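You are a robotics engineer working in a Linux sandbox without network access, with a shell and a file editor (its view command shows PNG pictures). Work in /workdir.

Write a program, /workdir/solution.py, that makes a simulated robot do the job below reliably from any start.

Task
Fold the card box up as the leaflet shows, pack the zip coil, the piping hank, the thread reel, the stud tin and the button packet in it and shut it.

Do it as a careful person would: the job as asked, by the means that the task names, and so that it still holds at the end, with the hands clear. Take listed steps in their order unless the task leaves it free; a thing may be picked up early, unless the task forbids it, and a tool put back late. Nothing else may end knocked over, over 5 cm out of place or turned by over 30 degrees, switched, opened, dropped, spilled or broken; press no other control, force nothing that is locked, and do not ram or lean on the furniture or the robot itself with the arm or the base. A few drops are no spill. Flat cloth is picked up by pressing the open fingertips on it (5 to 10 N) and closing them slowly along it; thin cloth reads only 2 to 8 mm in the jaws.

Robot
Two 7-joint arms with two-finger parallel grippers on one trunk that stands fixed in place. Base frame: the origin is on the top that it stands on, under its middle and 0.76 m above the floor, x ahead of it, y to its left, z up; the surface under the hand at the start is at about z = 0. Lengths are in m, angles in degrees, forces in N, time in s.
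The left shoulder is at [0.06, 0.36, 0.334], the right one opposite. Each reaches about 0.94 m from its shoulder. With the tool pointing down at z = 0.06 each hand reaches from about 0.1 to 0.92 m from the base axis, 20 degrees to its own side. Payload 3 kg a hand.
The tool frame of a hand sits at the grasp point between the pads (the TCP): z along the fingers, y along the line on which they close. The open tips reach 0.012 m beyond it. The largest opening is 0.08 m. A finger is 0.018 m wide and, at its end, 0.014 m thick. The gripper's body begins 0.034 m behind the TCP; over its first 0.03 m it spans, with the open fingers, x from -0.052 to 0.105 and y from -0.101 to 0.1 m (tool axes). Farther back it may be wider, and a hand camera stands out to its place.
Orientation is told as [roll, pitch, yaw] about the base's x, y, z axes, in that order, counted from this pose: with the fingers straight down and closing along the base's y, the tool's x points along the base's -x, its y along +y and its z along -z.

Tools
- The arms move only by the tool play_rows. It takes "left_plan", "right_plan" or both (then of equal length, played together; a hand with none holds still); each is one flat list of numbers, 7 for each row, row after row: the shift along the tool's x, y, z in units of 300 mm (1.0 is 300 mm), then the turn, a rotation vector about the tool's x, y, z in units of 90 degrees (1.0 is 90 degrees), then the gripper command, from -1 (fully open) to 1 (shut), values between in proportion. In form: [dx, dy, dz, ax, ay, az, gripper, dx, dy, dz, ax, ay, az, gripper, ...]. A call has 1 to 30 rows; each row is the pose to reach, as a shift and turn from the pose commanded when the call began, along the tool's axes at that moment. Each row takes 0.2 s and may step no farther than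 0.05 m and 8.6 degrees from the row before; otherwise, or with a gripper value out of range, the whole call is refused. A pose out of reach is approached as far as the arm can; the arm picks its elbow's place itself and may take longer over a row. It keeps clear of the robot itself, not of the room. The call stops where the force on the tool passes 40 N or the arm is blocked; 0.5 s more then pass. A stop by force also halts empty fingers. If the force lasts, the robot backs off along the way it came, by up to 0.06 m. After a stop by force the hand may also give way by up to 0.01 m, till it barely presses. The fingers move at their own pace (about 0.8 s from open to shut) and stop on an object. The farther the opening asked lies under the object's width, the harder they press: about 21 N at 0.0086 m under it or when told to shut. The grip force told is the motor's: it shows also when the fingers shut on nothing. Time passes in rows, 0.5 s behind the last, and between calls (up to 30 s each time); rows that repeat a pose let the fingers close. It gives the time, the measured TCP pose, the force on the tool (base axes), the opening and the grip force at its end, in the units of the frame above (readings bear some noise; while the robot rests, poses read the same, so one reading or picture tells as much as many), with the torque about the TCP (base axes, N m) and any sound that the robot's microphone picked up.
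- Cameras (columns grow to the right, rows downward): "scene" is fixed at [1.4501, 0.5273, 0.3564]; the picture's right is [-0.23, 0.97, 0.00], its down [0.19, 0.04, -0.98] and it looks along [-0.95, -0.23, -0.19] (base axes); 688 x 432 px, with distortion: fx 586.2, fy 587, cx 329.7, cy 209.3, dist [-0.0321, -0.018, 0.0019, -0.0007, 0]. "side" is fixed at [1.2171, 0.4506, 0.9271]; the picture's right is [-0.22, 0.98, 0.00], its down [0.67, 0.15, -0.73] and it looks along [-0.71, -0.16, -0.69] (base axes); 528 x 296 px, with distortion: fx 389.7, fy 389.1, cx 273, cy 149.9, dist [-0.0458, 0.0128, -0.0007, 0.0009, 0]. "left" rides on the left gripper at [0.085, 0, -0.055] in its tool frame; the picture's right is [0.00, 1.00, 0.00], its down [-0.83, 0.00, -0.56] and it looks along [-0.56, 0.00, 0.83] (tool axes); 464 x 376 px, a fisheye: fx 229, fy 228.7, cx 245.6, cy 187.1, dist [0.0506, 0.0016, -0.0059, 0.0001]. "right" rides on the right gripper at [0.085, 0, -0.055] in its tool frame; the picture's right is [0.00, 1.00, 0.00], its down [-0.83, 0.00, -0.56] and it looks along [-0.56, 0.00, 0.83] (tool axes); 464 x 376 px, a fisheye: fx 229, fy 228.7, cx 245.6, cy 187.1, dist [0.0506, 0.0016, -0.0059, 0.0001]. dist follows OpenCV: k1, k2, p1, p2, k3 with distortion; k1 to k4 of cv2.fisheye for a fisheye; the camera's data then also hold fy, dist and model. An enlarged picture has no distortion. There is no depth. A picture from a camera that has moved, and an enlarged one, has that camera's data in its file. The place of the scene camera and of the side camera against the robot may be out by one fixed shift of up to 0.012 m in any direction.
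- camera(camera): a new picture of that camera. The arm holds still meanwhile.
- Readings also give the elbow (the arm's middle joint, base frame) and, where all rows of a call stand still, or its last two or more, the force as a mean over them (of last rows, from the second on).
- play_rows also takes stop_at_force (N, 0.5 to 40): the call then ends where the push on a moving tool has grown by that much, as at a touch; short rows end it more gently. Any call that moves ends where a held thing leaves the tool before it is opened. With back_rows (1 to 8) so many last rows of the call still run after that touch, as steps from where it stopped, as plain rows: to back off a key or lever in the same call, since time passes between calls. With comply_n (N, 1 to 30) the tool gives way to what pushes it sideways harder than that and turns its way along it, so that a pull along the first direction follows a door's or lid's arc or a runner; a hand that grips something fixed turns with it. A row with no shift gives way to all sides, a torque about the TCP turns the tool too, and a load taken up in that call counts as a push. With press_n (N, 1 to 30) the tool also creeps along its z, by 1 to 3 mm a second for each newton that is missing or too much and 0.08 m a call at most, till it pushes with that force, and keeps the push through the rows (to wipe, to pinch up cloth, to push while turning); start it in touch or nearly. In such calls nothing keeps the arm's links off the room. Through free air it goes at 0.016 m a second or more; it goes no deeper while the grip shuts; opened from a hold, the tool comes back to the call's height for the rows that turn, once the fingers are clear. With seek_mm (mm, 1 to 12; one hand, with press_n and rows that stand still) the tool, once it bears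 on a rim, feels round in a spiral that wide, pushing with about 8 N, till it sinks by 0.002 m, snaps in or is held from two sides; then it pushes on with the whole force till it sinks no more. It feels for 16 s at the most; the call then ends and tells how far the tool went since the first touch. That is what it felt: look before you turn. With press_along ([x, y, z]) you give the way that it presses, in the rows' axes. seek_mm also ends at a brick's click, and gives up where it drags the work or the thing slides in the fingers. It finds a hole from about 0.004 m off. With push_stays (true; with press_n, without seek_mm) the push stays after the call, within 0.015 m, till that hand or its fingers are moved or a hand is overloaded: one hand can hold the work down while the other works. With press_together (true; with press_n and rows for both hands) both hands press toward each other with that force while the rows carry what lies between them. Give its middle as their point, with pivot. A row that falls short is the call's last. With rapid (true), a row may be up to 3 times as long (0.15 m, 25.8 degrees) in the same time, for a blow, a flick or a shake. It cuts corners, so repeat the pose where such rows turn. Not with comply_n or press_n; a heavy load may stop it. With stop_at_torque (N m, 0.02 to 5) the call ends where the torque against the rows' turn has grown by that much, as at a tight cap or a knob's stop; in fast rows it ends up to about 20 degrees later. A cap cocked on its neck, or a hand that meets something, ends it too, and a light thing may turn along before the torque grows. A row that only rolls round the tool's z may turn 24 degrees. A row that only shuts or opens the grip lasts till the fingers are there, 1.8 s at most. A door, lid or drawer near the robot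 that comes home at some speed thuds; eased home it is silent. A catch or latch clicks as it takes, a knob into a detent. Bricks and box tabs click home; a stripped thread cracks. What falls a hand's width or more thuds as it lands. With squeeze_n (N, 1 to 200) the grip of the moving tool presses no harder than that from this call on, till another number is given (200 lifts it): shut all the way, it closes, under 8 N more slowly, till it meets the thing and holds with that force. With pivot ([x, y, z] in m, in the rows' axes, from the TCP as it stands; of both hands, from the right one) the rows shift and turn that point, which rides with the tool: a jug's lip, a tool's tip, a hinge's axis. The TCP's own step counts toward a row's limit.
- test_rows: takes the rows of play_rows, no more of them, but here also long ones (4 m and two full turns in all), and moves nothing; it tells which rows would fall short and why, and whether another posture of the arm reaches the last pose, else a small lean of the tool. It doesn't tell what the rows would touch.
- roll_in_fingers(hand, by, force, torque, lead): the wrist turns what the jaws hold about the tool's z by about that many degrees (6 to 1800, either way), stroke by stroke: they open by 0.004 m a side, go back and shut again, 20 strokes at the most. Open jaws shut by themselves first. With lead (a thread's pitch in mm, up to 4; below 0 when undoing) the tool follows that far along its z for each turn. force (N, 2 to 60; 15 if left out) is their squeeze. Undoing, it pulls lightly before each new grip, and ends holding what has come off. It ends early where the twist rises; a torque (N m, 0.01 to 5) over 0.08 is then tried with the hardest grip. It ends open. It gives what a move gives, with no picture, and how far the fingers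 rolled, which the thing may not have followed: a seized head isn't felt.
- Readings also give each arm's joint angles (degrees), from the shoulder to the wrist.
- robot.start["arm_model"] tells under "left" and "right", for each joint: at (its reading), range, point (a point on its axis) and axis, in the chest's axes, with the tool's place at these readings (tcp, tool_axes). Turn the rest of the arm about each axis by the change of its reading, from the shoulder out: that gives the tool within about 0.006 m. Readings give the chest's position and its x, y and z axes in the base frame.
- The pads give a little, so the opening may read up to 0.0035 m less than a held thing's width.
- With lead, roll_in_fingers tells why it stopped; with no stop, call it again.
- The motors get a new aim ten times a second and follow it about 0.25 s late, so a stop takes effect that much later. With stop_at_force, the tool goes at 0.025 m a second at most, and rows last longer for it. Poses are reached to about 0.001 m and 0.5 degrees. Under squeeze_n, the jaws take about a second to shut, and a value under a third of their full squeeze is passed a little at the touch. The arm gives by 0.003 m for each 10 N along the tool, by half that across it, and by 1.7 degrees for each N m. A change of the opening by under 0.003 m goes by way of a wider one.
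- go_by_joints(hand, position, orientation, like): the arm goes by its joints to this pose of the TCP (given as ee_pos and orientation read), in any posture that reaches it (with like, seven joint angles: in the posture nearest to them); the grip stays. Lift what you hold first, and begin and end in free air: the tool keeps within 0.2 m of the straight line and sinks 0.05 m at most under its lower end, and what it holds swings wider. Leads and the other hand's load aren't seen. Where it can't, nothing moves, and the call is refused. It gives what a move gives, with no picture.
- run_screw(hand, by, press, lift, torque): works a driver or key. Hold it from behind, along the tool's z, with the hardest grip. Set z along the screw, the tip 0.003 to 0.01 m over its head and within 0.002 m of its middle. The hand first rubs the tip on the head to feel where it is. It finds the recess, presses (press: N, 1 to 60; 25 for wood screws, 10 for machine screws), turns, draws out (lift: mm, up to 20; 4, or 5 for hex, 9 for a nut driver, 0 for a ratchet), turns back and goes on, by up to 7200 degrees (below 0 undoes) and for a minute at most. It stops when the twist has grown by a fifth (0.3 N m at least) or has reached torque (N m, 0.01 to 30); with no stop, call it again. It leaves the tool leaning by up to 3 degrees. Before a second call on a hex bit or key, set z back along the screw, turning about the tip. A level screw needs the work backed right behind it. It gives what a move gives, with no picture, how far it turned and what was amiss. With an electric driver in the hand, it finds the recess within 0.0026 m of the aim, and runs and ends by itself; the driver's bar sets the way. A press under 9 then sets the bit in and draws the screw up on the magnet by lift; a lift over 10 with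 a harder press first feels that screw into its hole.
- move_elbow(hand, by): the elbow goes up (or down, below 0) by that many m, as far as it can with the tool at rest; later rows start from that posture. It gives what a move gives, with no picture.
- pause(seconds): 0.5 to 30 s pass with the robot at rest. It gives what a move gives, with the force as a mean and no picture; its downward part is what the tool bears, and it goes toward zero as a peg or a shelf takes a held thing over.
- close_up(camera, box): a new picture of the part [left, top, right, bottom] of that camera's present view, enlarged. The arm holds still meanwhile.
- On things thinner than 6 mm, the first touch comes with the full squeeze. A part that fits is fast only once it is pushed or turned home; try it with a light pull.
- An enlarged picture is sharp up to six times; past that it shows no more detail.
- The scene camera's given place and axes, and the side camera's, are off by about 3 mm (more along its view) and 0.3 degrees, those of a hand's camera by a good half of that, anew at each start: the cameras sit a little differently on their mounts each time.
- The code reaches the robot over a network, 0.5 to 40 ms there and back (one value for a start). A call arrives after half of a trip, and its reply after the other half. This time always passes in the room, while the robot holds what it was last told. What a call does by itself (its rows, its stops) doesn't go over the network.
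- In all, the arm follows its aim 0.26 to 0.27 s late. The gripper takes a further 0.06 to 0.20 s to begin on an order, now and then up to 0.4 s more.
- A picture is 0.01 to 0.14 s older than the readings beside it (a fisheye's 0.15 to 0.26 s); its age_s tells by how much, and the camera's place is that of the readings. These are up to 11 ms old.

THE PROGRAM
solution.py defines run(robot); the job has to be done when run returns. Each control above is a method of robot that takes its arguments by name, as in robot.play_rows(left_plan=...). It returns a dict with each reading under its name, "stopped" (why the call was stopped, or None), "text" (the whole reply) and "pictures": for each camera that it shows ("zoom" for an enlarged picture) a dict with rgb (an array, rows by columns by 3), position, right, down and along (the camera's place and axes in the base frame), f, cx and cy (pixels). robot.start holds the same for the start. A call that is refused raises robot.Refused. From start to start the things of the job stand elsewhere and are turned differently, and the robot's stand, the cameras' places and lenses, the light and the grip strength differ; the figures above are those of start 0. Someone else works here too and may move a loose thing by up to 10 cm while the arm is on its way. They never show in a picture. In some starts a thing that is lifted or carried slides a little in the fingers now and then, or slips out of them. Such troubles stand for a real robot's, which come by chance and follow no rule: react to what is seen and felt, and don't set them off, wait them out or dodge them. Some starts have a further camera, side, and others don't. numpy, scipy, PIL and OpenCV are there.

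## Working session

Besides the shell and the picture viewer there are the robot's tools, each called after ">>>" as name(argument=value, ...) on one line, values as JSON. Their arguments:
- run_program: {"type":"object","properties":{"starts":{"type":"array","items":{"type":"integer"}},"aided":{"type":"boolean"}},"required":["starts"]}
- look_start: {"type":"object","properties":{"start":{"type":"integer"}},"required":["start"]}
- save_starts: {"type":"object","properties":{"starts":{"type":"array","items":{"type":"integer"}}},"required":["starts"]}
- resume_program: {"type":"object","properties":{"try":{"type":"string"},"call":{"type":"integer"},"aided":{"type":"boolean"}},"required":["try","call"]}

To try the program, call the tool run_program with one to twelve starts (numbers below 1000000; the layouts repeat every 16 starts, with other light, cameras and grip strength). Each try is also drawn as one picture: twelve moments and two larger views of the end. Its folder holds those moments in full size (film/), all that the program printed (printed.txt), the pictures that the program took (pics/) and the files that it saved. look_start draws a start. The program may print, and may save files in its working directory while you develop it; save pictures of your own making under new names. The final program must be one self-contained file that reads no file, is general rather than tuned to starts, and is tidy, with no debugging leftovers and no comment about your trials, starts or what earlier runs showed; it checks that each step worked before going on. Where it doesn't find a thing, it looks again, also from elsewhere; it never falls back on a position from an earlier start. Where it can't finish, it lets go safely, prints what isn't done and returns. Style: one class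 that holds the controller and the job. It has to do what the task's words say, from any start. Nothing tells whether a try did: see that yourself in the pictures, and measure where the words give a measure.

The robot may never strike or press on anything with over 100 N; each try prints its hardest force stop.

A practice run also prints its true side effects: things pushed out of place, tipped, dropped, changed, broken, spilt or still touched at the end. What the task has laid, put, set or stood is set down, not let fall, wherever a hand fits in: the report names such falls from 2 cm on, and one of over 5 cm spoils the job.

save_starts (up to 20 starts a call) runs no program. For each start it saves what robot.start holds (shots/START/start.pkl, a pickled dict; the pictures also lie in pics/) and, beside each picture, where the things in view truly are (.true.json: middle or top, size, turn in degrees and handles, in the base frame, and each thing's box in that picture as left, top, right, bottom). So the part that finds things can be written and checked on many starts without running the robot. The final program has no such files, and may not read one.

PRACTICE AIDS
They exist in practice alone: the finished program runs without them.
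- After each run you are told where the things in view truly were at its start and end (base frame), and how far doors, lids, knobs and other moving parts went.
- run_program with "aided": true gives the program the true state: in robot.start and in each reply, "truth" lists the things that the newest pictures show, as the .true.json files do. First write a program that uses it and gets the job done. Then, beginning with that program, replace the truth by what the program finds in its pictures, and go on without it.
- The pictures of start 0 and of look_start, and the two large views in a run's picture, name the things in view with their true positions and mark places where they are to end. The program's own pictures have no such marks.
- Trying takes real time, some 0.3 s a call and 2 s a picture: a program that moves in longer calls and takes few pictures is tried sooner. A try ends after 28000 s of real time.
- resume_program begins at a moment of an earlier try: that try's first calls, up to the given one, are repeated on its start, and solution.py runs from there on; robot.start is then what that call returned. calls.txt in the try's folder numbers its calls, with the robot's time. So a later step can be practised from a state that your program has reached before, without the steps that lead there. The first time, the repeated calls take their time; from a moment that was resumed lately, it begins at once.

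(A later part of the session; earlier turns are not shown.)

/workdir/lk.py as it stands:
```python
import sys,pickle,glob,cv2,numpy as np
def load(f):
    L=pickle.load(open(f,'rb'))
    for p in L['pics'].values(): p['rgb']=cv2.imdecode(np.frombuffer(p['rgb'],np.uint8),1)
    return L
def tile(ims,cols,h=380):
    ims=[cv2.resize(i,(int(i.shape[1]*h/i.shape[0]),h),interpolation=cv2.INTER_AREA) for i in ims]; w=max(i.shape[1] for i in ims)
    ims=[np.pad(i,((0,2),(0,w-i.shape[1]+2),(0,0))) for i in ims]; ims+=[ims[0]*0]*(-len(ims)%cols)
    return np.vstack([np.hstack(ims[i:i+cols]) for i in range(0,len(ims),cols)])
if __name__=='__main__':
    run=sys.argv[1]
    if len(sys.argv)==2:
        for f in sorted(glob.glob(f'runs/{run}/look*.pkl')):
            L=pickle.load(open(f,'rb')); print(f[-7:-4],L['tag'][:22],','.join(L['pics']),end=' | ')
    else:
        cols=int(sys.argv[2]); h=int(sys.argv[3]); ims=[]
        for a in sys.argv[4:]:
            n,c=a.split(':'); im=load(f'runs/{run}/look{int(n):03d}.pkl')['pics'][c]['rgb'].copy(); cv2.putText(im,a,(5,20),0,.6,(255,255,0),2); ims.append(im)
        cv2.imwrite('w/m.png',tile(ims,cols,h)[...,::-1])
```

```bash
cd /workdir && for s in 18 20 23 24 29; do echo "== $s"; sed -n '/^shut/,$p' runs/072_start$s/out.txt | grep -v "^  File\|^    \+[~^a-z]\|Traceback" | sed 's/FW:[0-9]* WT:[0-9]* IW:[0-9]*//; s/[LR]S:[0-9]* //g; s/[LR]FE:[0-9]* //g' | cut -c1-150 | head -11; done; for s in 16 17 18 19 20 23 24 25 27 29; do grep -A7 "fold the back wall" runs/072_start$s/out.txt | grep "t=" | head -1 | sed 's/FW:[0-9]* WT:[0-9]* IW:[0-9]*//; s/[LR]FE:[0-9]* //g'; done; python3 lk.py 072_start17 | tail -24
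```

```text
== 18
shut
  slide [ 0.393  0.417 66.   ] -> [ 0.42  0.43 48.  ] room 0.015 cpu=86
   at [ 0.418  0.427 48.   ]
  right works, clear 0.012 [ 0.  0. 90.] hold [0.152 0.    0.026] [  0.   0. -90.]
   peak F [-0.1  0.3 -0.1] H [ 0.   0.3 -0.8] w 0.0799  BW:52 lid:5 tuck:57 LW:94 RW:87 [ 0.417  0.424 48.   ]
   peak F [-1.7 -0.1  0.3] H [ 1.5 -0.1  0. ] w 0.0799  BW:84 lid:8 LBE:95 RBE:94 [ 0.417  0.423 48.   ]
   peak F [-29.8   3.2   9.5] H [13.1 -0.  -0.9] w 0.0783  BW:91 lid:20 LBE:108 RBE:108 [ 0.419  0.434 45.   ]
!! heard: thud, thud, thud, thud
   peak F [-0.2  0.2  0. ] H [-0.6  0.2  0.9] w 0.08  BW:37 lid:20 tuck:57 LW:94 LBE:95 RW:87 RBE:94 [  0.461   0.632 107.   ]
   peak F [ 0.4 -0.6 -0.1] H [-0.  -0.8  0. ] w 0.08  BW:37 lid:20 tuck:57 LW:94 LBE:95 RW:87 RBE:94 [  0.461   0.632 107.   ]
   peak F [0.4 0.2 0.1] H [-1.  -0.6  0.2] w 0.08  BW:37 lid:20 tuck:57 LW:94 LBE:95 RW:87 RBE:94 [  0.461   0.632 107.   ]
== 20
shut
  slide [ 0.346  0.327 84.   ] -> [  0.345   0.4   108.   ] room 0.033 cpu=92
   at [  0.345   0.4   108.   ]
  right works, clear 0.010 [  0.   0. -90.] hold [ 0.152 -0.035  0.026] [  0.   0. -90.]
   peak F [-0.1 -0.6 -0.8] H [-1.1  0.9 -0.1] w 0.0801  BW:54 lid:6 tuck:58 LW:88 [  0.345   0.399 108.   ]
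   peak F [-1.2 -0.5  0.3] H [ 0.7 -0.5  0.6] w 0.08  BW:85 lid:8 LW:88 LBE:93 [  0.345   0.399 108.   ]
STOP stopped in row 21 (right hand): the force on the tool passed its limit at 4
!! heard: thud, thud, thud
   t=1015 cpu=93  BW:37 lid:20 tuck:58 LW:88 LBE:93 RW:92 RBE:95 [ 0.271  0.465 44.   ]
   t=1028 cpu=93  BW:37 lid:20 tuck:58 LW:88 LBE:93 RW:92 RBE:95 [ 0.234  0.462 26.   ]
RuntimeError: it didn't manage to shut
== 23
shut
  slide [ 0.395  0.325 96.   ] -> [ 0.45  0.4  48.  ] room 0.016 cpu=69
   at [ 0.45   0.398 48.   ]
  right works, clear 0.013 [ 0.  0. 90.] hold [0.152 0.035 0.026] [  0.   0. -90.]
   peak F [-0.  -0.3 -0.6] H [ 1.6  0.1 -0.8] w 0.08  BW:54 lid:6 tuck:58 RW:89 [ 0.449  0.398 48.   ]
   peak F [-1.1  0.1  0.5] H [-0.1 -0.2  0. ] w 0.0798  BW:85 lid:9 RW:89 RBE:96 [ 0.449  0.398 48.   ]
   peak F [-29.2  -2.6  14.8] H [14.  -7.7 -2.5] w 0.0777  BW:91 lid:19 LBE:105 RW:89 RBE:104 [ 0.453  0.404 45.   ]
!! heard: thud, thud, thud, thud
   peak F [0.6 0.8 0.4] H [ 0.1 -0.2  0.3] w 0.0802  BW:37 lid:20 tuck:58 LW:89 LBE:94 RW:89 RBE:96 [  0.54    0.611 126.   ]
   peak F [-0.2 -0.1  0.4] H [ 0.   0.4 -0.6] w 0.0802  BW:37 lid:20 tuck:58 LW:89 LBE:94 RW:89 RBE:96 [  0.54    0.611 126.   ]
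   peak F [-0.6 -0.3  0.4] H [ 1.3 -0.3  0.2] w 0.0802  BW:37 lid:20 tuck:58 LW:89 LBE:94 RW:89 RBE:96 [  0.54    0.611 126.   ]
== 24
shut
  slide [0.375 0.144 6.   ] -> [  0.345   0.31  -96.   ] room 0.010 cpu=92
   at [  0.344   0.3   -96.   ]
  left works, clear 0.018 [ 0.  0. 90.] hold [0.152 0.    0.026] [ 0.  0. 90.]
   peak F [-4.   1.7  2.5] H [2.6 0.6 0.6] w 0.0792  lid:61 tuck:76 LW:90 RW:93 [  0.344   0.299 -96.   ]
   peak F [-0.3  0.5  0.6] H [-0.2  0.4  0. ] w 0.0794  BW:48 lid:67 LBE:94 RBE:94 [  0.344   0.301 -96.   ]
STOP stopped in row 20 (left hand): the force on the tool passed its limit at 40
   t=957 cpu=93  BW:44 lid:53 tuck:58 LW:90 LBE:94 RW:93 RBE:94 [  0.341   0.25  -95.   ]
   t=974 cpu=93  BW:44 lid:53 tuck:58 LW:90 LBE:95 RW:93 RBE:95 [  0.341   0.25  -95.   ]
RuntimeError: it didn't manage to shut
== 29
shut
  slide [  0.349   0.402 102.   ] -> [ 0.405  0.445 48.   ] room 0.026 cpu=77
   at [ 0.405  0.445 48.   ]
  right works, clear 0.013 [ 0.  0. 90.] hold [0.152 0.    0.026] [  0.   0. -90.]
   peak F [-0.5  0.2 -0.3] H [ 0.5  0.3 -0.2] w 0.0801  lid:6 tuck:58 LW:90 RW:88 BW:54 [ 0.404  0.444 48.   ]
   peak F [-2.   0.2  0.8] H [ 0.9  0.1 -0.2] w 0.08  BW:85 lid:8 LBE:94 RBE:94 [ 0.404  0.444 48.   ]
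   peak F [-32.8  -2.1  13.9] H [12.5 -5.6 -2.8] w 0.077  BW:91 lid:21 LBE:106 RBE:105 [ 0.408  0.45  46.   ]
   peak F [-1.9  0.2  4. ] H [-0.3  0.6 -0.3] w 0.0801  BW:91 lid:29 LBE:101 RBE:101 [ 0.433  0.493 56.   ]
   peak F [-8.2  0.9  5.2] H [21.7  2.7 15.8] w 0.0789  BW:91 lid:46 LBE:104 RBE:103 [ 0.422  0.469 58.   ]
STOP stopped in row 6 (right hand): the force on the tool passed its limit at 40
!! heard: thud, thud, thud, thud
   t=894 cpu=91  BW:22 tuck:58 LS:90 LW:86 LBE:94 RS:91 RW:89 RBE:93 [ 0.331  0.34  96.   ]
   t=893 cpu=98  BW:20 tuck:58 LS:91 LW:89 LBE:94 RS:91 RW:88 RBE:94 [ 0.345  0.402 60.   ]
   t=783 cpu=78  BW:21 tuck:57 LS:91 LW:94 LBE:95 RS:91 RW:87 RBE:94 [  0.316   0.342 102.   ]
   t=776 cpu=77  BW:21 tuck:57 LS:91 LW:88 LBE:94 RS:90 RW:88 RBE:95 [ 0.332  0.34  96.   ]
   t=864 cpu=86  BW:20 tuck:58 LS:90 LW:88 LBE:93 RS:90 RW:92 RBE:95 [ 0.346  0.327 84.   ]
   t=711 cpu=63  BW:22 tuck:58 LS:90 LW:89 LBE:94 RS:91 RW:90 RBE:96 [ 0.393  0.324 96.   ]
   t=784 cpu=83  BW:22 tuck:58 LS:90 LW:90 LBE:94 RS:91 RW:93 RBE:94 [ 0.316  0.324 96.   ]
   t=784 cpu=77  BW:21 tuck:58 LS:90 LW:91 LBE:94 RS:90 RW:92 RBE:93 [  0.315   0.338 102.   ]
   t=731 cpu=61  tuck:57 LS:90 LW:88 LBE:96 RS:90 RW:88 RBE:94 [   0.466    0.387 -114.   ]
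   t=800 cpu=72  BW:20 tuck:58 LS:90 LW:90 LBE:94 RS:90 RW:88 RBE:94 [  0.347   0.402 102.   ]
001 locate zoom,left,right | 002 tray zoom | 003 survey left left,zoom | 004 survey left left,zoom | 005 survey right right,zoom | 006 survey tray left,scene | 007 confirm zoom,left,right | 008 locate zoom,left,right | 009 confirm zoom,left,right | 010 measure left side right,zoom | 011 measure left side zoom,left,right | 012 confirm zoom,left,right | 013 measure right side left,zoom | 014 measure right side zoom,left,right | 015 confirm zoom,left,right | 016 locate zoom,left,right | 017 confirm zoom,left,right | 018 measure left front ear zoom,left,right | 019 confirm zoom,left,right | 020 measure right front ea zoom,left,right | 021 confirm zoom,left,right | 022 locate zoom,left,right | 023 confirm zoom,left,right | 024 measure left back ear zoom,left,right | 025 confirm zoom,left,right | 026 locate zoom,left,right | 027 confirm zoom,left,right | 028 locate zoom,left,right | 029 confirm zoom,left,right | 030 locate zoom,left,right | 031 confirm zoom,left,right | 032 measure right back ear zoom,left,right | 033 confirm zoom,left,right | 034 locate zoom,left,right | 035 confirm zoom,left,right | 036 measure front wall right,zoom | 037 measure front wall,wal zoom,left,right | 038 confirm zoom,left,right | 039 locate zoom,left,right | 040 confirm zoom,left,right | 041 measure left side,righ zoom,left,right | 042 confirm zoom,left,right | 043 peak right,zoom | 044 measure front wall,wal zoom,left,right | 045 confirm zoom,left,right | 046 measure left side,righ zoom,left,right | 047 confirm zoom,left,right | 048 peak right,zoom | 049 peak right,zoom | 050 measure front wall,wal zoom,left,right | 051 confirm zoom,left,right | 052 locate zoom,left,right | 053 confirm zoom,left,right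 | 054 measure tuck right,zoom | 055 measure tuck zoom,left,right | 056 confirm zoom,left,right | 057 locate zoom,left,right | 058 confirm zoom,left,right | 059 measure left wing left,zoom | 060 measure left wing zoom,left,right | 061 confirm zoom,left,right | 062 locate zoom,left,right | 063 confirm zoom,left,right | 064 measure right wing right,zoom | 065 measure right wing zoom,left,right | 066 confirm zoom,left,right | 067 locate zoom,left,right | 068 confirm zoom,left,right | 069 peak right,zoom | 070 measure back wall zoom,left,right | 071 tray zoom | 072 pick thread reel left,zoom | 073 carry thread reel left | 074 measure  zoom,left,right | 075 pick button packet left,zoom | 076 carry button packet left | 077 measure  zoom,left,right | 078 pick stud tin left,zoom | 079 measure  zoom,left,right | 080 pick stud tin left,zoom | 081 carry stud tin left | 082 measure  zoom,left,right | 083 pick piping hank left,zoom | 084 carry piping hank left | 085 measure  zoom,left,right | 086 pick zip coil left,zoom | 087 carry zip coil left | 088 measure  zoom,left,right | 089 packed left,zoom | 090 confirm zoom,left,right | 091 locate zoom,left,right | 092 confirm zoom,left,right | 093 peak right,zoom | 094 peak right,zoom | 095 peak right,zoom | 096 peak right,zoom | 097 peak right,zoom | 098 peak right,zoom | 099 peak right,zoom | 100 peak right,zoom | 101 peak right,zoom | 102 peak right,zoom | 103 peak right,zoom | 104 peak right,zoom | 105 peak right,zoom | 106 peak right,zoom | 107 measure lid,back wall zoom,left,right | 108 measure floor,front wa zoom,left,right | 
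```

```bash
cd /workdir && python3 lk.py 072_start17 2 420 094:zoom 095:zoom 095:right 096:right >/dev/null; sed -n '/^pack/,/^shut/p' runs/072_start24/out.txt | sed 's/FW:[0-9]* WT:[0-9]* IW:[0-9]*//; s/[LR]S:[0-9]* //g; s/[LR]FE:[0-9]* //g' | cut -c1-150
```

```text
pack the thread reel
  slide [ 0.316  0.324 96.   ] -> [0.375 0.145 6.   ] room 0.017 cpu=85
   at [0.375 0.145 6.   ]
  left works, clear 0.018 [0. 0. 0.]
   grip 0.0375 [-0.2 -0.5 -0.1]
   tilt 0.0 carried 0.0375 [-1.   0.6 -0.9]
STOP stopped in row 7 (left hand): the force on the tool changed by as much as w
   set 0.0375 [-0.2  0.8  0.7]
   t=835 cpu=87  BW:21 tuck:58 LW:90 LBE:94 RW:93 RBE:94 [0.375 0.145 6.   ]
pack the button packet
  left works, clear 0.018 [10.  0.  0.]
   grip 0.0539 [ 0.  -0.4  0.1]
   tilt 10.0 carried 0.0539 [-0.8  0.1  0.1]
STOP stopped in row 8 (left hand): the force on the tool changed by as much as w
   set 0.0539 [ 0.5  0.1 -0.2]
   t=853 cpu=87  BW:21 tuck:58 LW:90 LBE:94 RW:93 RBE:94 [0.375 0.145 6.   ]
pack the piping hank
  left works, clear 0.018 [  0.   0. 180.]
   grip 0.0515 [ 0.6  0.1 -0.6]
   tilt 0.0 carried 0.0515 [0.2 0.6 0.1]
   set 0.0515 [ 0.6  0.5 -0.5]
   t=870 cpu=87  BW:21 tuck:58 LW:90 LBE:94 RW:93 RBE:94 [0.375 0.144 6.   ]
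pack the stud tin
  left works, clear 0.018 [  0.   0. 180.]
   grip 0.0479 [-0.3 -0.4 -0.3]
   tilt 0.0 carried 0.0479 [-0.2 -0.3 -0.8]
STOP stopped in row 7 (left hand): the force on the tool changed by as much as w
   set 0.0479 [0.6 0.4 0.5]
   t=885 cpu=88  BW:21 tuck:58 LW:90 LBE:94 RW:93 RBE:94 [0.375 0.144 6.   ]
pack the zip coil
  left works, clear 0.018 [  0.   0. 180.]
   grip 0.0491 [ 0.   0.3 -0.4]
   tilt 0.0 carried 0.0491 [ 0.6  0.1 -0.4]
   set 0.0491 [ 0.9  0.4 -0.5]
   t=901 cpu=89  BW:21 tuck:58 LW:90 LBE:94 RW:93 RBE:94 [0.375 0.144 6.   ]
shut
```

View /workdir/w/m.png

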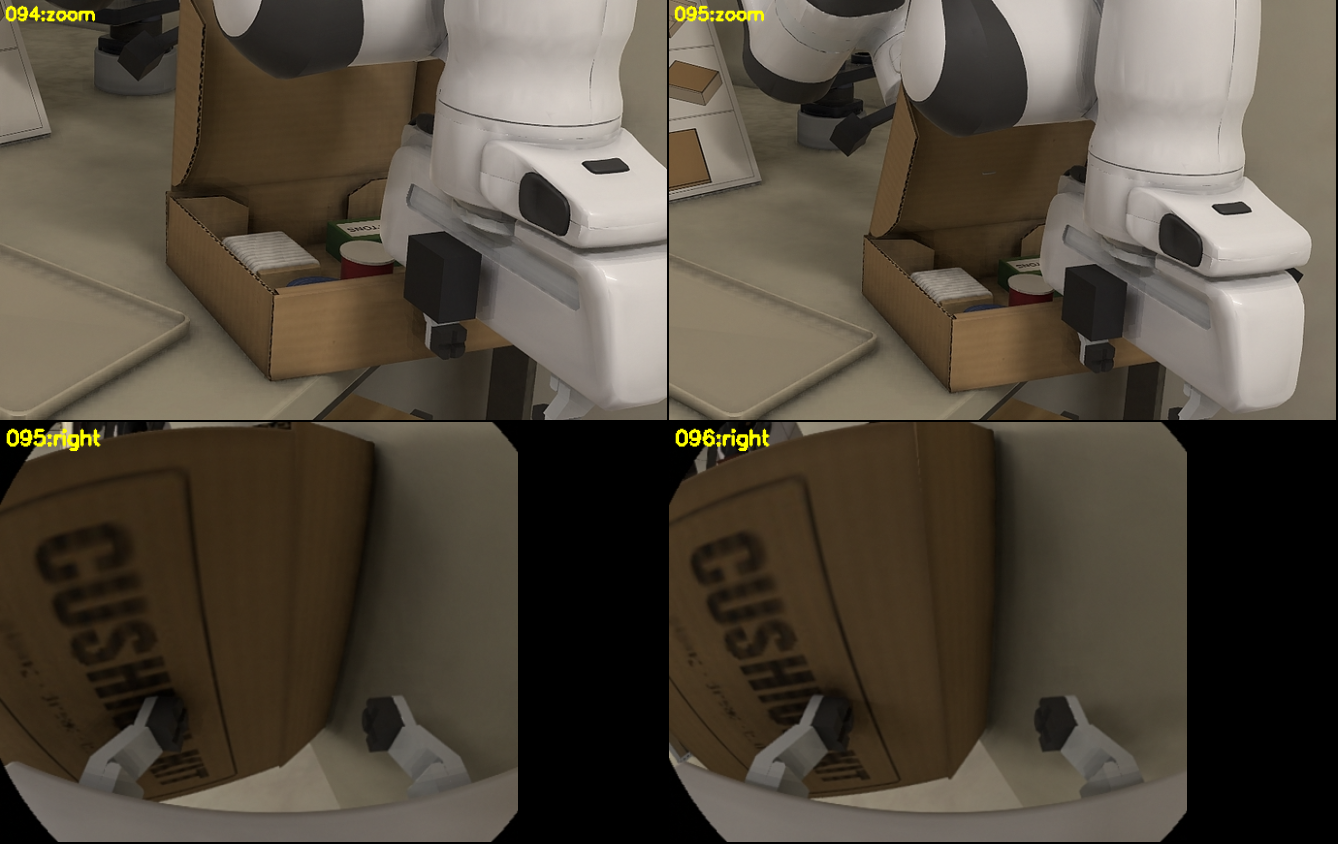

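```bash
cd /workdir && python3 lk.py 072_start24 | tr '|' '\n' | tail -12 | tr '\n' '|'; python3 - <<'EOF'
import lk,glob,numpy as np
for f in sorted(glob.glob('/workdir/runs/072_start24/look*.pkl'))[-9:]:
    L=lk.load(f); T=L['truth']; print(f[-7:-4],L['tag'][:12],{k[9:]:v['now'] for k,v in T.items() if k in('card box lid','card box back wall','card box lid flap')},T.get('notions tray',{}).get('centre'),L['readings']['left_ee_pos'],L['readings']['left_orientation'])
EOF
for s in 21 26; do echo == $s; grep -v "^  File\|^    \+[~^a-z]\|Traceback" runs/072_start$s/out.txt | tail -22 | cut -c1-160; done
```

```text
 077 pick zip coil left,zoom | 078 carry zip coil left | 079 measure  zoom,left,right | 080 packed left,zoom | 081 confirm zoom,left,right | 082 locate zoom,left,right | 083 confirm zoom,left,right | 084 peak left,zoom | 085 peak left,zoom | 086 measure lid,back wall zoom,left,right | 087 measure floor,front wa zoom,left,right | 079 measure  {} None [0.4202, 0.1044, 0.115] [0.1, -0.1, -173.8]
080 packed {} None [0.375, 0.1437, 0.1995] [0.1, 0.0, -150.0]
081 confirm {'back wall': 20.9} None [0.3245, 0.2407, 0.1143] [-0.1, 15.2, 5.9]
082 locate {'back wall': 17.7} [0.58, 0.344, 0.006] [0.448, 0.3386, 0.1148] [0.2, 14.9, -95.8]
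083 confirm {'lid flap': 57.7, 'lid': -1.9} None [0.3862, 0.7047, 0.1749] [-0.2, 0.0, -6.2]
084 peak {'lid': 61.3, 'lid flap': 76.3} None [0.3696, 0.543, 0.0766] [-41.4, 0.0, -6.0]
085 peak {'lid': 66.9, 'back wall': 47.7} None [0.3588, 0.4361, 0.0898] [-43.2, 0.0, -5.8]
086 measure lid, {'lid': 52.6, 'back wall': 43.7, 'lid flap': 58.3} None [0.3579, 0.4102, 0.1178] [-45.4, -0.5, -5.5]
087 measure floo {} None [0.4028, 0.6, 0.3939] [0.1, 0.0, 4.8]
== 21
   crack 6.8
   t=415 cpu=41 WT:8 LS:77 LFE:76 LBE:94 RS:89 RFE:77 RBE:94 [   0.346    0.311 -102.   ]
   t=431 cpu=41 FW:41 WT:15 IW:1 LS:77 LFE:77 LBE:94 RS:81 RFE:77 RBE:94 [   0.346    0.311 -102.   ]
fold the inner wall
  right works, clear 0.013 [  0.   0. -90.] hold [-0.115  0.06   0.018] [  0.  35. 180.]
   t=450 cpu=42 FW:37 WT:15 IW:1 LS:77 LFE:77 LBE:94 RS:88 RFE:84 RBE:94 [   0.345    0.311 -102.   ]
  right works, clear 0.013 [  0.   0. -90.] hold [-0.115  0.06   0.018] [  0.  35. 180.]
   top 0.0725 [-3.4 -6.1 11.1]
   peak F [ 6.7 -2.1 11.1] H [ 3.8 -3.8 23.1] w 0.0625 FW:92 WT:62 IW:16 LFE:102 RS:85 RFE:107 RBE:94 [   0.346    0.311 -102.   ]
23 16 8 8 8 9 !! heard: click, click
   peak F [10.1 -1.3 24.8] H [ 1.9 -0.3 20.8] w 0.0093 FW:90 WT:81 IW:100 LFE:90 RS:90 RFE:90 RBE:94 [   0.346    0.312 -102.   ]
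   t=502 cpu=43 FW:90 WT:82 IW:97 LS:90 LFE:90 LBE:94 RS:90 RFE:90 RBE:94 [   0.346    0.312 -102.   ]
fold the tuck
  slide [   0.346    0.312 -102.   ] -> [ 0.375  0.415 72.   ] room 0.010 cpu=57
  slide [   0.346    0.312 -102.   ] -> [ 0.36  0.43 78.  ] room 0.010 cpu=65
  slide [   0.346    0.312 -102.   ] -> [  0.255   0.415 102.   ] room 0.010 cpu=72
  slide [   0.346    0.312 -102.   ] -> [ 0.375  0.415 72.   ] room 0.010 cpu=78
  slide [   0.346    0.312 -102.   ] -> [ 0.375  0.415 72.   ] room 0.010 cpu=83
  slide [   0.346    0.312 -102.   ] -> [ 0.375  0.415 72.   ] room 0.010 cpu=88
  slide [   0.346    0.312 -102.   ] -> [ 0.36  0.43 78.  ] room 0.010 cpu=94
  slide [   0.346    0.312 -102.   ] -> [ 0.375  0.415 72.   ] room 0.010 cpu=98
RuntimeError: no place was found at which both hands reach the box
== 26
!! right hand out of reach, approached as far as the arm can: row 1 (row 1: the arm would meet the other arm; short by 0.004 m and 0.0 degrees)
   t=265 cpu=14 LS:85 LFE:77 LBE:94 RS:91 RFE:77 RBE:-36 [  0.271   0.357 102.   ]
fold the right back ear
  slide [  0.271   0.357 102.   ] -> [  0.345   0.31  -84.   ] room 0.008 cpu=21
   at [  0.227   0.308 -28.   ]
STOP stopped in row 10 (right hand): the force on the tool passed its limit at 5
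   at [  0.239   0.331 -25.   ]
  slide [  0.239   0.331 -25.   ] -> [  0.33   0.31 -78.  ] room -0.003 cpu=26
   at [  0.266   0.344 -26.   ]
  slide [  0.266   0.344 -26.   ] -> [  0.33   0.31 -78.  ] room -0.013 cpu=30
   at [  0.257   0.351 -24.   ]
  slide [  0.257   0.351 -24.   ] -> [  0.33   0.31 -78.  ] room -0.007 cpu=35
   at [  0.266   0.347 -26.   ]
  slide [  0.266   0.347 -26.   ] -> [  0.33   0.31 -78.  ] room -0.013 cpu=40
   at [  0.259   0.352 -25.   ]
  slide [  0.259   0.352 -25.   ] -> [  0.33   0.31 -78.  ] room -0.008 cpu=45
   at [  0.258   0.352 -25.   ]
  slide [  0.258   0.352 -25.   ] -> [  0.33   0.31 -78.  ] room -0.007 cpu=49
   at [  0.263   0.348 -25.   ]
  slide [  0.263   0.348 -25.   ] -> [  0.33   0.31 -78.  ] room -0.011 cpu=55
   at [  0.264   0.344 -26.   ]
RuntimeError: no place was found at which both hands reach the box
```

```bash
cd /workdir && python3 lk.py 072_start26 | tr '|' '\n' | tail -22 | tr '\n' '|'; grep -n "" runs/072_start26/calls.txt | grep -i -B8 -A3 "force on" | cut -c1-170 | head -30; python3 - <<'EOF'
import json,numpy as np
L=json.load(open('/workdir/runs/072_start26/log.json'))
for l in L:
    if 'time' in l and 262<l['time']<330: print(l['time'],l.get('call'),l['left_ee_pos'],l['left_orientation'],l['left_force'],l['left_grip_width'],'|',l['right_ee_pos'],l['right_orientation'],l['right_force'],l['right_grip_width']) if l.get('call')=='play_rows' else None
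EOF
```

```text
 020 locate zoom,left,right | 021 confirm zoom,left,right | 022 measure left back ear zoom,left,right | 023 confirm zoom,left,right | 024 locate zoom,left,right | 025 confirm zoom,left,right | 026 locate zoom,left,right | 027 confirm zoom,left,right | 028 locate zoom,left,right | 029 confirm zoom,left,right | 030 locate zoom,left,right | 031 confirm zoom,left,right | 032 locate zoom,left,right | 033 confirm zoom,left,right | 034 locate zoom,left,right | 035 confirm zoom,left,right | 036 locate zoom,left,right | 037 confirm zoom,left,right | 038 locate zoom,left,right | 039 confirm zoom,left,right | 040 locate zoom,left,right | 262.8 play_rows [0.3801, 0.2482, 0.1142] [-0.1, -14.0, -78.0] [0.8, -0.1, 0.2] 0.0496 | [0.2471, 0.1285, 0.0824] [0.1, 0.1, 101.8] [-0.6, 0.2, 0.2] 0.0
263.7 play_rows [0.3801, 0.2482, 0.1142] [-0.1, -14.0, -78.0] [-0.9, 0.4, 0.0] 0.0496 | [0.247, 0.1286, 0.0823] [0.1, 0.1, 101.8] [0.7, -0.4, 0.3] 0.0
264.5 play_rows [0.3801, 0.2482, 0.1142] [-0.1, -14.0, -78.0] [1.1, -0.9, 0.3] 0.0496 | [0.247, 0.1286, 0.0823] [0.1, 0.1, 101.8] [-0.6, -0.3, 0.0] 0.0
265.2 play_rows [0.3801, 0.2482, 0.1142] [-0.1, -14.0, -78.0] [-0.5, 0.2, 0.0] 0.0496 | [0.247, 0.1286, 0.0823] [0.1, 0.1, 101.8] [0.0, -1.4, -0.1] 0.0
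282.4 play_rows [0.5298, 0.3599, 0.5356] [0.1, -0.1, -0.1] [0.5, -0.7, 0.4] 0.0496 | [0.3687, 0.3774, 0.1147] [2.5, 0.0, -78.1] [0.0, 0.4, 0.9] 0.0442
283.7 play_rows [0.5298, 0.3599, 0.5356] [0.1, -0.1, -0.1] [-0.6, 0.5, -0.8] 0.0496 | [0.3682, 0.3773, 0.0437] [2.5, 0.0, -78.0] [-0.1, 0.5, 0.3] 0.0442
286.8 play_rows [0.5298, 0.3599, 0.5356] [0.1, -0.1, -0.1] [-0.2, 0.1, 0.2] 0.0496 | [0.3681, 0.3771, 0.0436] [2.3, 0.0, -78.1] [0.2, 0.7, 0.3] 0.0025
293.4 play_rows [0.5299, 0.3599, 0.5356] [0.1, -0.1, -0.1] [0.4, 0.3, 0.2] 0.0496 | [0.2111, 0.2397, 0.0433] [2.3, 0.1, 172.0] [-1.1, -3.2, 2.1] 0.0025
294.9 play_rows [0.5298, 0.3599, 0.5356] [0.1, -0.1, -0.1] [-0.8, 0.2, -0.3] 0.0496 | [0.1792, 0.2202, 0.0435] [2.3, -0.2, 152.3] [0.7, -0.1, 0.4] 0.0025
296.4 play_rows [0.5299, 0.3599, 0.5356] [0.1, -0.1, -0.1] [-0.5, -0.3, -0.8] 0.0496 | [0.1791, 0.2202, 0.0434] [2.3, -0.2, 151.8] [-0.2, 0.3, -0.5] 0.0299
297.5 play_rows [0.5298, 0.3599, 0.5355] [0.1, -0.1, -0.1] [0.0, -0.9, -1.2] 0.0496 | [0.1799, 0.2218, 0.1149] [2.3, -0.2, 151.8] [0.5, 0.4, 0.5] 0.0299
300.4 play_rows [0.5298, 0.3599, 0.5356] [0.1, -0.1, -0.1] [-0.2, -1.3, -0.9] 0.0496 | [0.2157, 0.201, 0.1154] [2.4, -0.2, 152.2] [0.0, 0.2, 1.1] 0.0437
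301.8 play_rows [0.5299, 0.3599, 0.5356] [0.1, -0.1, -0.1] [0.4, 0.2, -0.5] 0.0496 | [0.2157, 0.202, 0.0433] [2.5, -0.2, 152.1] [-0.3, -0.2, 0.6] 0.0437
304.7 play_rows [0.5298, 0.3599, 0.5356] [0.1, -0.1, -0.1] [-1.0, -0.5, 0.0] 0.0496 | [0.2157, 0.202, 0.0433] [2.2, -0.2, 152.1] [0.1, -0.3, -0.1] 0.0027
307.5 play_rows [0.5298, 0.3598, 0.5355] [0.1, -0.1, -0.1] [-0.2, 0.0, -0.2] 0.0496 | [0.2349, 0.225, 0.0429] [2.8, 0.9, 107.5] [2.8, -4.2, 0.5] 0.0231
309.7 play_rows [0.5297, 0.36, 0.5355] [0.1, -0.1, -0.1] [-0.4, 0.9, -0.1] 0.0496 | [0.2347, 0.2241, 0.0429] [2.7, 0.8, 108.0] [0.1, 0.3, -0.2] 0.0301
310.8 play_rows [0.5297, 0.36, 0.5355] [0.1, -0.1, -0.1] [-0.1, 0.3, 0.5] 0.0496 | [0.2349, 0.2226, 0.1154] [2.7, 0.7, 106.5] [-1.7, -0.7, -1.1] 0.0301
317.9 play_rows [0.5297, 0.36, 0.5355] [0.1, -0.1, -0.1] [0.1, -0.7, 1.2] 0.0496 | [0.2336, 0.224, 0.115] [2.6, 0.0, 155.0] [0.0, 0.3, -1.2] 0.044
319.2 play_rows [0.5297, 0.36, 0.5355] [0.1, -0.1, -0.1] [-0.9, -0.6, -0.1] 0.0496 | [0.2329, 0.2225, 0.0431] [2.7, 0.0, 155.0] [-0.1, 0.2, -0.1] 0.044
322.3 play_rows [0.5297, 0.36, 0.5355] [0.1, -0.1, -0.1] [0.7, -0.3, -0.3] 0.0496 | [0.2332, 0.2225, 0.0432] [2.3, 0.0, 154.9] [0.4, -1.5, -0.4] 0.0028
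325.9 play_rows [0.5297, 0.36, 0.5356] [0.1, -0.1, -0.1] [-0.1, -0.5, 0.2] 0.0496 | [0.2447, 0.2426, 0.0432] [2.5, 0.6, 106.6] [6.9, -28.7, 8.6] 0.0237
327.2 play_rows [0.5297, 0.36, 0.5355] [0.1, -0.1, -0.1] [0.3, 0.2, 0.8] 0.0496 | [0.2405, 0.2512, 0.0439] [2.6, 0.0, 102.2] [-0.2, 0.7, -0.6] 0.0309
328.3 play_rows [0.5297, 0.36, 0.5355] [0.1, -0.1, -0.1] [-0.4, 1.3, -0.4] 0.0496 | [0.2402, 0.2518, 0.1148] [2.6, 0.0, 102.0] [0.1, -0.2, 0.2] 0.0294
```

```bash
cd /workdir && python3 lk.py 072_start26 2 420 024:zoom 026:zoom 026:right 026:left >/dev/null; python3 - <<'EOF'
import lk,glob,numpy as np
for n in (23,24,25,26,28):
    L=lk.load('/workdir/runs/072_start26/look%03d.pkl'%n); T=L['truth']; print(n,{k[9:]:(v.get('now'),v['centre'][2]) for k,v in T.items() if k.startswith('card box ')},T.get('card box'))
EOF
```

```text
Traceback (most recent call last):
  File "<stdin>", line 3, in <module>
KeyError: 'centre'
```

View /workdir/w/m.png

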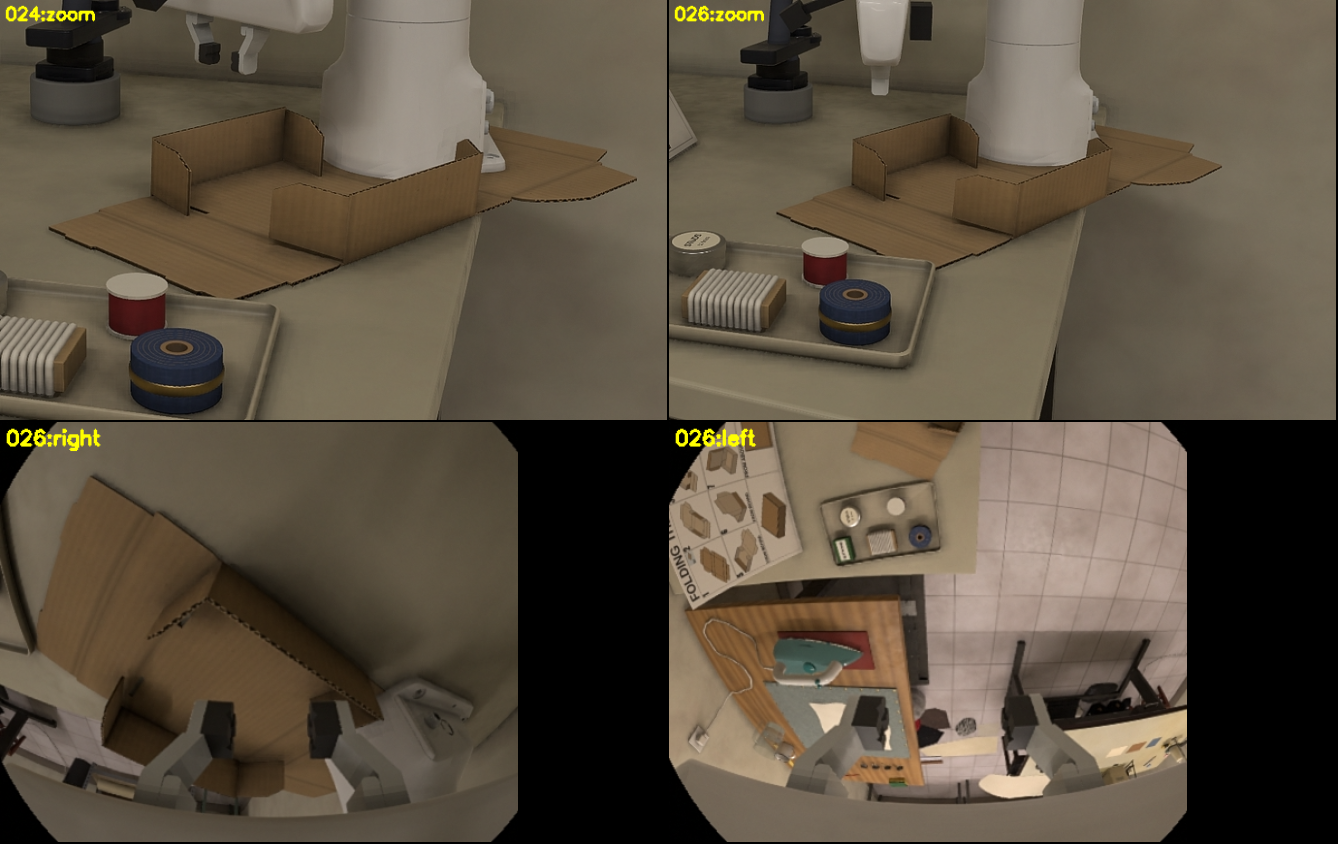

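```bash
cd /workdir && python3 - <<'EOF'
import lk,glob,numpy as np
for n in (23,24,25,26,27,28):
    L=lk.load('/workdir/runs/072_start26/look%03d.pkl'%n); T=L['truth']; print(n,{k[9:].replace('left ','L').replace('right ','R'):(v.get('now'),v['centre'][2]) for k,v in T.items() if k.startswith('card box ') and 'centre' in v},T.get('card box'))
EOF
grep -h "slide" runs/07[12]_start*/out.txt | awk '{print}' | wc -l; python3 - <<'EOF'
import re,glob,numpy as np
# all slides whose result deviates from the goal
for f in sorted(glob.glob('/workdir/runs/07[12]_start*/out.txt')):
    L=open(f).read().split('\n'); task=''
    for i,l in enumerate(L):
        if l.startswith(('fold','pack','shut')): task=l
        m=re.match(r'  slide \[(.*)\] -> \[(.*)\] room (\S+)',l)
        if m:
            a,b=[np.array(x.split(),float) for x in m.groups()[:2]]; j=i+1; at=[]; notes=[]
            while j<len(L) and L[j].startswith(('   at','STOP','!!','REF','   MOVED')):
                k=re.search(r'at \[(.*)\]',L[j])
                if k: at.append(np.array(k[1].split(),float))
                else: notes.append(L[j][:50])
                j+=1
            if not at or np.hypot(*(at[-1]-b)[:2])+.002*abs(at[-1][2]-b[2])>.008: print(f[14:25],task[:22],a,b,m[3],at[-1:] ,notes[:1])
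EOF
```

```text
23 {'Lside': (85.4, 0.028), 'Lback ear': (94.2, 0.03), 'Lfront ear': (76.7, 0.03), 'back wall': (0.0, 0.002), 'front wall': (-0.1, 0.002), 'wall top': (-0.0, 0.001), 'Rfront ear': (76.6, 0.028), 'Rside': (91.0, 0.028), 'inner wall': (-0.0, 0.001)} {'name': 'card box', 'centre': [0.271, 0.357, 0.002], 'size': [0.203, 0.173, 0.003], 'yaw': -168.0, 'tilt': 0, 'foot_top_z': [0.0, 0.003]}
24 {'Lside': (91.9, 0.028), 'Lback ear': (104.6, 0.027), 'Lfront ear': (76.7, 0.027), 'back wall': (-0.1, 0.002), 'front wall': (0.1, 0.002), 'wall top': (0.0, 0.002), 'Rfront ear': (76.6, 0.03), 'Rside': (85.8, 0.028), 'Rback ear': (49.1, 0.03)} {'name': 'card box', 'centre': [0.227, 0.308, 0.002], 'size': [0.203, 0.173, 0.003], 'yaw': 62.0, 'tilt': 0, 'foot_top_z': [0.0, 0.003]}
25 {'Lside': (91.8, 0.028), 'Lfront ear': (76.7, 0.027), 'Lback ear': (104.6, 0.027), 'front wall': (0.1, 0.002), 'wall top': (0.0, 0.002), 'inner wall': (-0.0, 0.002), 'Rfront ear': (76.6, 0.03), 'back wall': (-0.1, 0.002), 'Rside': (85.8, 0.028)} {'name': 'card box', 'centre': [0.227, 0.308, 0.002], 'size': [0.203, 0.173, 0.003], 'yaw': 62.0, 'tilt': 0, 'foot_top_z': [0.0, 0.003]}
26 {'Lside': (91.8, 0.028), 'Lfront ear': (76.7, 0.027), 'Lback ear': (110.2, 0.027), 'front wall': (0.0, 0.002), 'wall top': (0.0, 0.002), 'inner wall': (-0.0, 0.002), 'Rfront ear': (76.5, 0.03), 'back wall': (-0.1, 0.002), 'Rside': (85.8, 0.028)} {'name': 'card box', 'centre': [0.239, 0.331, 0.002], 'size': [0.203, 0.173, 0.003], 'yaw': 65.0, 'tilt': 0, 'foot_top_z': [0.0, 0.003]}
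27 {'Lside': (91.6, 0.028), 'Lfront ear': (76.7, 0.027), 'Lback ear': (109.0, 0.027), 'front wall': (0.0, 0.002), 'wall top': (0.0, 0.002), 'Rfront ear': (76.5, 0.03), 'inner wall': (-0.0, 0.002), 'back wall': (-0.0, 0.002), 'Rside': (85.8, 0.028)} {'name': 'card box', 'centre': [0.239, 0.331, 0.002], 'size': [0.203, 0.173, 0.003], 'yaw': 65.0, 'tilt': 0, 'foot_top_z': [0.0, 0.003]}
28 {'Lside': (83.3, 0.031), 'Lfront ear': (76.5, 0.037), 'Lback ear': (94.9, 0.032), 'front wall': (1.4, 0.009), 'wall top': (0.3, 0.011), 'back wall': (1.1, 0.002), 'Rfront ear': (76.3, 0.036), 'inner wall': (0.2, 0.013), 'Rside': (85.8, 0.032)} {'name': 'card box', 'centre': [0.266, 0.344, 0.005], 'size': [0.203, 0.173, 0.003], 'yaw': 64.0, 'tilt': 2, 'foot_top_z': [0.001, 0.009]}
217
071_start0/ fold the left front ea [  0.255   0.189 -42.   ] [ 0.33  0.43 72.  ] 0.008 [array([ 0.338,  0.437, 67.   ])] []
071_start0/ fold the tuck [   0.346    0.296 -102.   ] [ 0.24   0.445 96.   ] 0.008 [array([  0.248,   0.438, 100.   ])] []
071_start0/ shut [ 0.379  0.127 -1.   ] [0.345 0.175 0.   ] -0.005 [] []
071_start0/ shut [ 0.379  0.127 -1.   ] [0.345 0.175 0.   ] -0.005 [] []
071_start0/ shut [ 0.379  0.127 -1.   ] [0.345 0.13  0.   ] -0.005 [] []
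071_start0/ shut [ 0.379  0.127 -1.   ] [0.345 0.175 0.   ] -0.005 [] []
071_start0/ shut [ 0.379  0.127 -1.   ] [0.345 0.175 0.   ] -0.005 [] []
071_start0/ shut [ 0.379  0.127 -1.   ] [0.345 0.13  0.   ] -0.005 [] []
071_start0/ shut [ 0.379  0.127 -1.   ] [0.345 0.13  0.   ] -0.005 [] []
071_start0/ shut [ 0.379  0.127 -1.   ] [  0.315   0.13  -24.   ] -0.005 [] []
071_start1/ fold the inner wall [   0.256    0.232 -115.   ] [   0.285    0.31  -114.   ] -0.006 [] ['   MOVED [   0.256    0.232 -115.   ] [   0.416   ']
071_start10 fold the right back ea [  0.27    0.356 102.   ] [  0.345   0.31  -84.   ] 0.008 [array([  0.252,   0.341, -26.   ])] ['STOP stopped in row 11 (right hand): the force on ']
071_start10 fold the right back ea [  0.252   0.341 -26.   ] [  0.33   0.31 -78.  ] 0.001 [array([  0.266,   0.34 , -25.   ])] []
071_start10 fold the right back ea [  0.266   0.34  -25.   ] [  0.33    0.295 -84.   ] -0.003 [array([  0.274,   0.333, -31.   ])] []
071_start10 fold the right back ea [  0.274   0.333 -31.   ] [  0.33    0.295 -84.   ] -0.018 [array([  0.273,   0.336, -32.   ])] []
071_start10 fold the right back ea [  0.273   0.336 -32.   ] [  0.33    0.295 -84.   ] -0.019 [array([  0.265,   0.343, -30.   ])] []
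071_start10 fold the right back ea [  0.265   0.343 -30.   ] [  0.33    0.295 -84.   ] -0.004 [array([  0.27 ,   0.341, -34.   ])] []
071_start13 fold the left side [0.302 0.236 3.   ] [  0.315   0.28  -42.   ] 0.009 [array([  0.302,   0.266, -26.   ])] ['STOP stopped in row 6 (right hand): the held thing']
071_start14 shut [ 0.383  0.392 83.   ] [ 0.375  0.34  78.   ] -0.015 [] []
071_start14 shut [ 0.383  0.392 83.   ] [ 0.375  0.34  78.   ] -0.015 [] []
071_start14 shut [ 0.383  0.392 83.   ] [ 0.375  0.34  78.   ] -0.015 [] []
071_start14 shut [ 0.383  0.392 83.   ] [ 0.375  0.34  78.   ] -0.015 [] []
071_start14 shut [ 0.383  0.392 83.   ] [ 0.375  0.34  78.   ] -0.015 [] []
071_start14 shut [ 0.383  0.392 83.   ] [ 0.375  0.34  78.   ] -0.015 [] []
071_start14 shut [ 0.383  0.392 83.   ] [ 0.375  0.34  78.   ] -0.015 [] []
071_start14 shut [ 0.383  0.392 83.   ] [ 0.375  0.34  78.   ] -0.015 [] []
071_start3/ fold the left side [ 0.242  0.189 11.   ] [  0.255   0.205 -42.   ] 0.008 [array([ 0.241,  0.193, -2.   ])] ['STOP stopped in row 5 (right hand): the held thing']
071_start3/ fold the left side [ 0.241  0.193 -2.   ] [  0.285   0.355 -12.   ] 0.012 [array([  0.277,   0.323, -10.   ])] ['STOP stopped in row 13 (left hand): the force on t']
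071_start4/ fold the left side [ 0.279  0.179 22.   ] [  0.3     0.205 -66.   ] 0.002 [array([ 0.271,  0.183, 15.   ])] ['STOP stopped in row 3 (left hand): the force on th']
071_start4/ fold the left side [ 0.271  0.183 15.   ] [  0.315   0.205 -78.   ] 0.011 [array([ 0.265,  0.184, -9.   ])] ['STOP stopped in row 6 (left hand): the force on th']
071_start4/ fold the left side [ 0.265  0.184 -9.   ] [  0.315   0.205 -78.   ] 0.011 [array([  0.258,   0.191, -40.   ])] ['STOP stopped in row 11 (left hand): the held thing']
071_start8/ fold the left side [  0.26    0.236 -29.   ] [  0.3    0.19 -78.  ] -0.001 [array([  0.275,   0.204, -63.   ])] ['STOP stopped in row 11 (left hand): the held thing']
071_start8/ fold the left front ea [  0.271   0.176 -54.   ] [ 0.255  0.16  12.   ] 0.011 [array([0.269, 0.154, 7.   ])] []
072_start16 fold the left front ea [  0.256   0.19  -42.   ] [ 0.33  0.43 72.  ] 0.010 [array([ 0.337,  0.44 , 68.   ])] []
072_start16 fold the tuck [   0.329    0.296 -102.   ] [  0.24   0.43 102.  ] 0.012 [array([  0.247,   0.429, 105.   ])] []
072_start18 fold the right side [0.236 0.3   1.   ] [  0.3    0.22 -96.  ] 0.010 [array([  0.304,   0.216, -94.   ])] []
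072_start20 fold the left side [ 0.279  0.179 22.   ] [  0.3     0.205 -66.   ] 0.002 [array([ 0.253,  0.191, -2.   ])] ['STOP stopped in row 7 (right hand): the held thing']
072_start20 fold the left side [ 0.253  0.191 -2.   ] [  0.315   0.205 -78.   ] 0.012 [array([  0.265,   0.197, -31.   ])] ['STOP stopped in row 9 (right hand): the held thing']
072_start21 fold the tuck [   0.346    0.312 -102.   ] [ 0.375  0.415 72.   ] 0.010 [] []
072_start21 fold the tuck [   0.346    0.312 -102.   ] [ 0.36  0.43 78.  ] 0.010 [] []
072_start21 fold the tuck [   0.346    0.312 -102.   ] [  0.255   0.415 102.   ] 0.010 [] []
072_start21 fold the tuck [   0.346    0.312 -102.   ] [ 0.375  0.415 72.   ] 0.010 [] []
072_start21 fold the tuck [   0.346    0.312 -102.   ] [ 0.375  0.415 72.   ] 0.010 [] []
072_start21 fold the tuck [   0.346    0.312 -102.   ] [ 0.375  0.415 72.   ] 0.010 [] []
072_start21 fold the tuck [   0.346    0.312 -102.   ] [ 0.36  0.43 78.  ] 0.010 [] []
072_start21 fold the tuck [   0.346    0.312 -102.   ] [ 0.375  0.415 72.   ] 0.010 [] []
072_start24 shut [0.375 0.144 6.   ] [  0.345   0.31  -96.   ] 0.010 [array([  0.344,   0.3  , -96.   ])] []
072_start25 fold the left side [ 0.23   0.189 -1.   ] [  0.3    0.19 -78.  ] 0.011 [array([  0.229,   0.19 , -20.   ])] ['STOP stopped in row 6 (right hand): the held thing']
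072_start26 fold the right back ea [  0.271   0.357 102.   ] [  0.345   0.31  -84.   ] 0.008 [array([  0.239,   0.331, -25.   ])] ['STOP stopped in row 10 (right hand): the force on ']
072_start26 fold the right back ea [  0.239   0.331 -25.   ] [  0.33   0.31 -78.  ] -0.003 [array([  0.266,   0.344, -26.   ])] []
072_start26 fold the right back ea [  0.266   0.344 -26.   ] [  0.33   0.31 -78.  ] -0.013 [array([  0.257,   0.351, -24.   ])] []
072_start26 fold the right back ea [  0.257   0.351 -24.   ] [  0.33   0.31 -78.  ] -0.007 [array([  0.266,   0.347, -26.   ])] []
072_start26 fold the right back ea [  0.266   0.347 -26.   ] [  0.33   0.31 -78.  ] -0.013 [array([  0.259,   0.352, -25.   ])] []
072_start26 fold the right back ea [  0.259   0.352 -25.   ] [  0.33   0.31 -78.  ] -0.008 [array([  0.258,   0.352, -25.   ])] []
072_start26 fold the right back ea [  0.258   0.352 -25.   ] [  0.33   0.31 -78.  ] -0.007 [array([  0.263,   0.348, -25.   ])] []
072_start26 fold the right back ea [  0.263   0.348 -25.   ] [  0.33   0.31 -78.  ] -0.011 [array([  0.264,   0.344, -26.   ])] []
072_start29 fold the left side [0.302 0.236 3.   ] [  0.315   0.28  -42.   ] 0.010 [array([  0.294,   0.257, -27.   ])] ['STOP stopped in row 10 (left hand): the held thing']
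```

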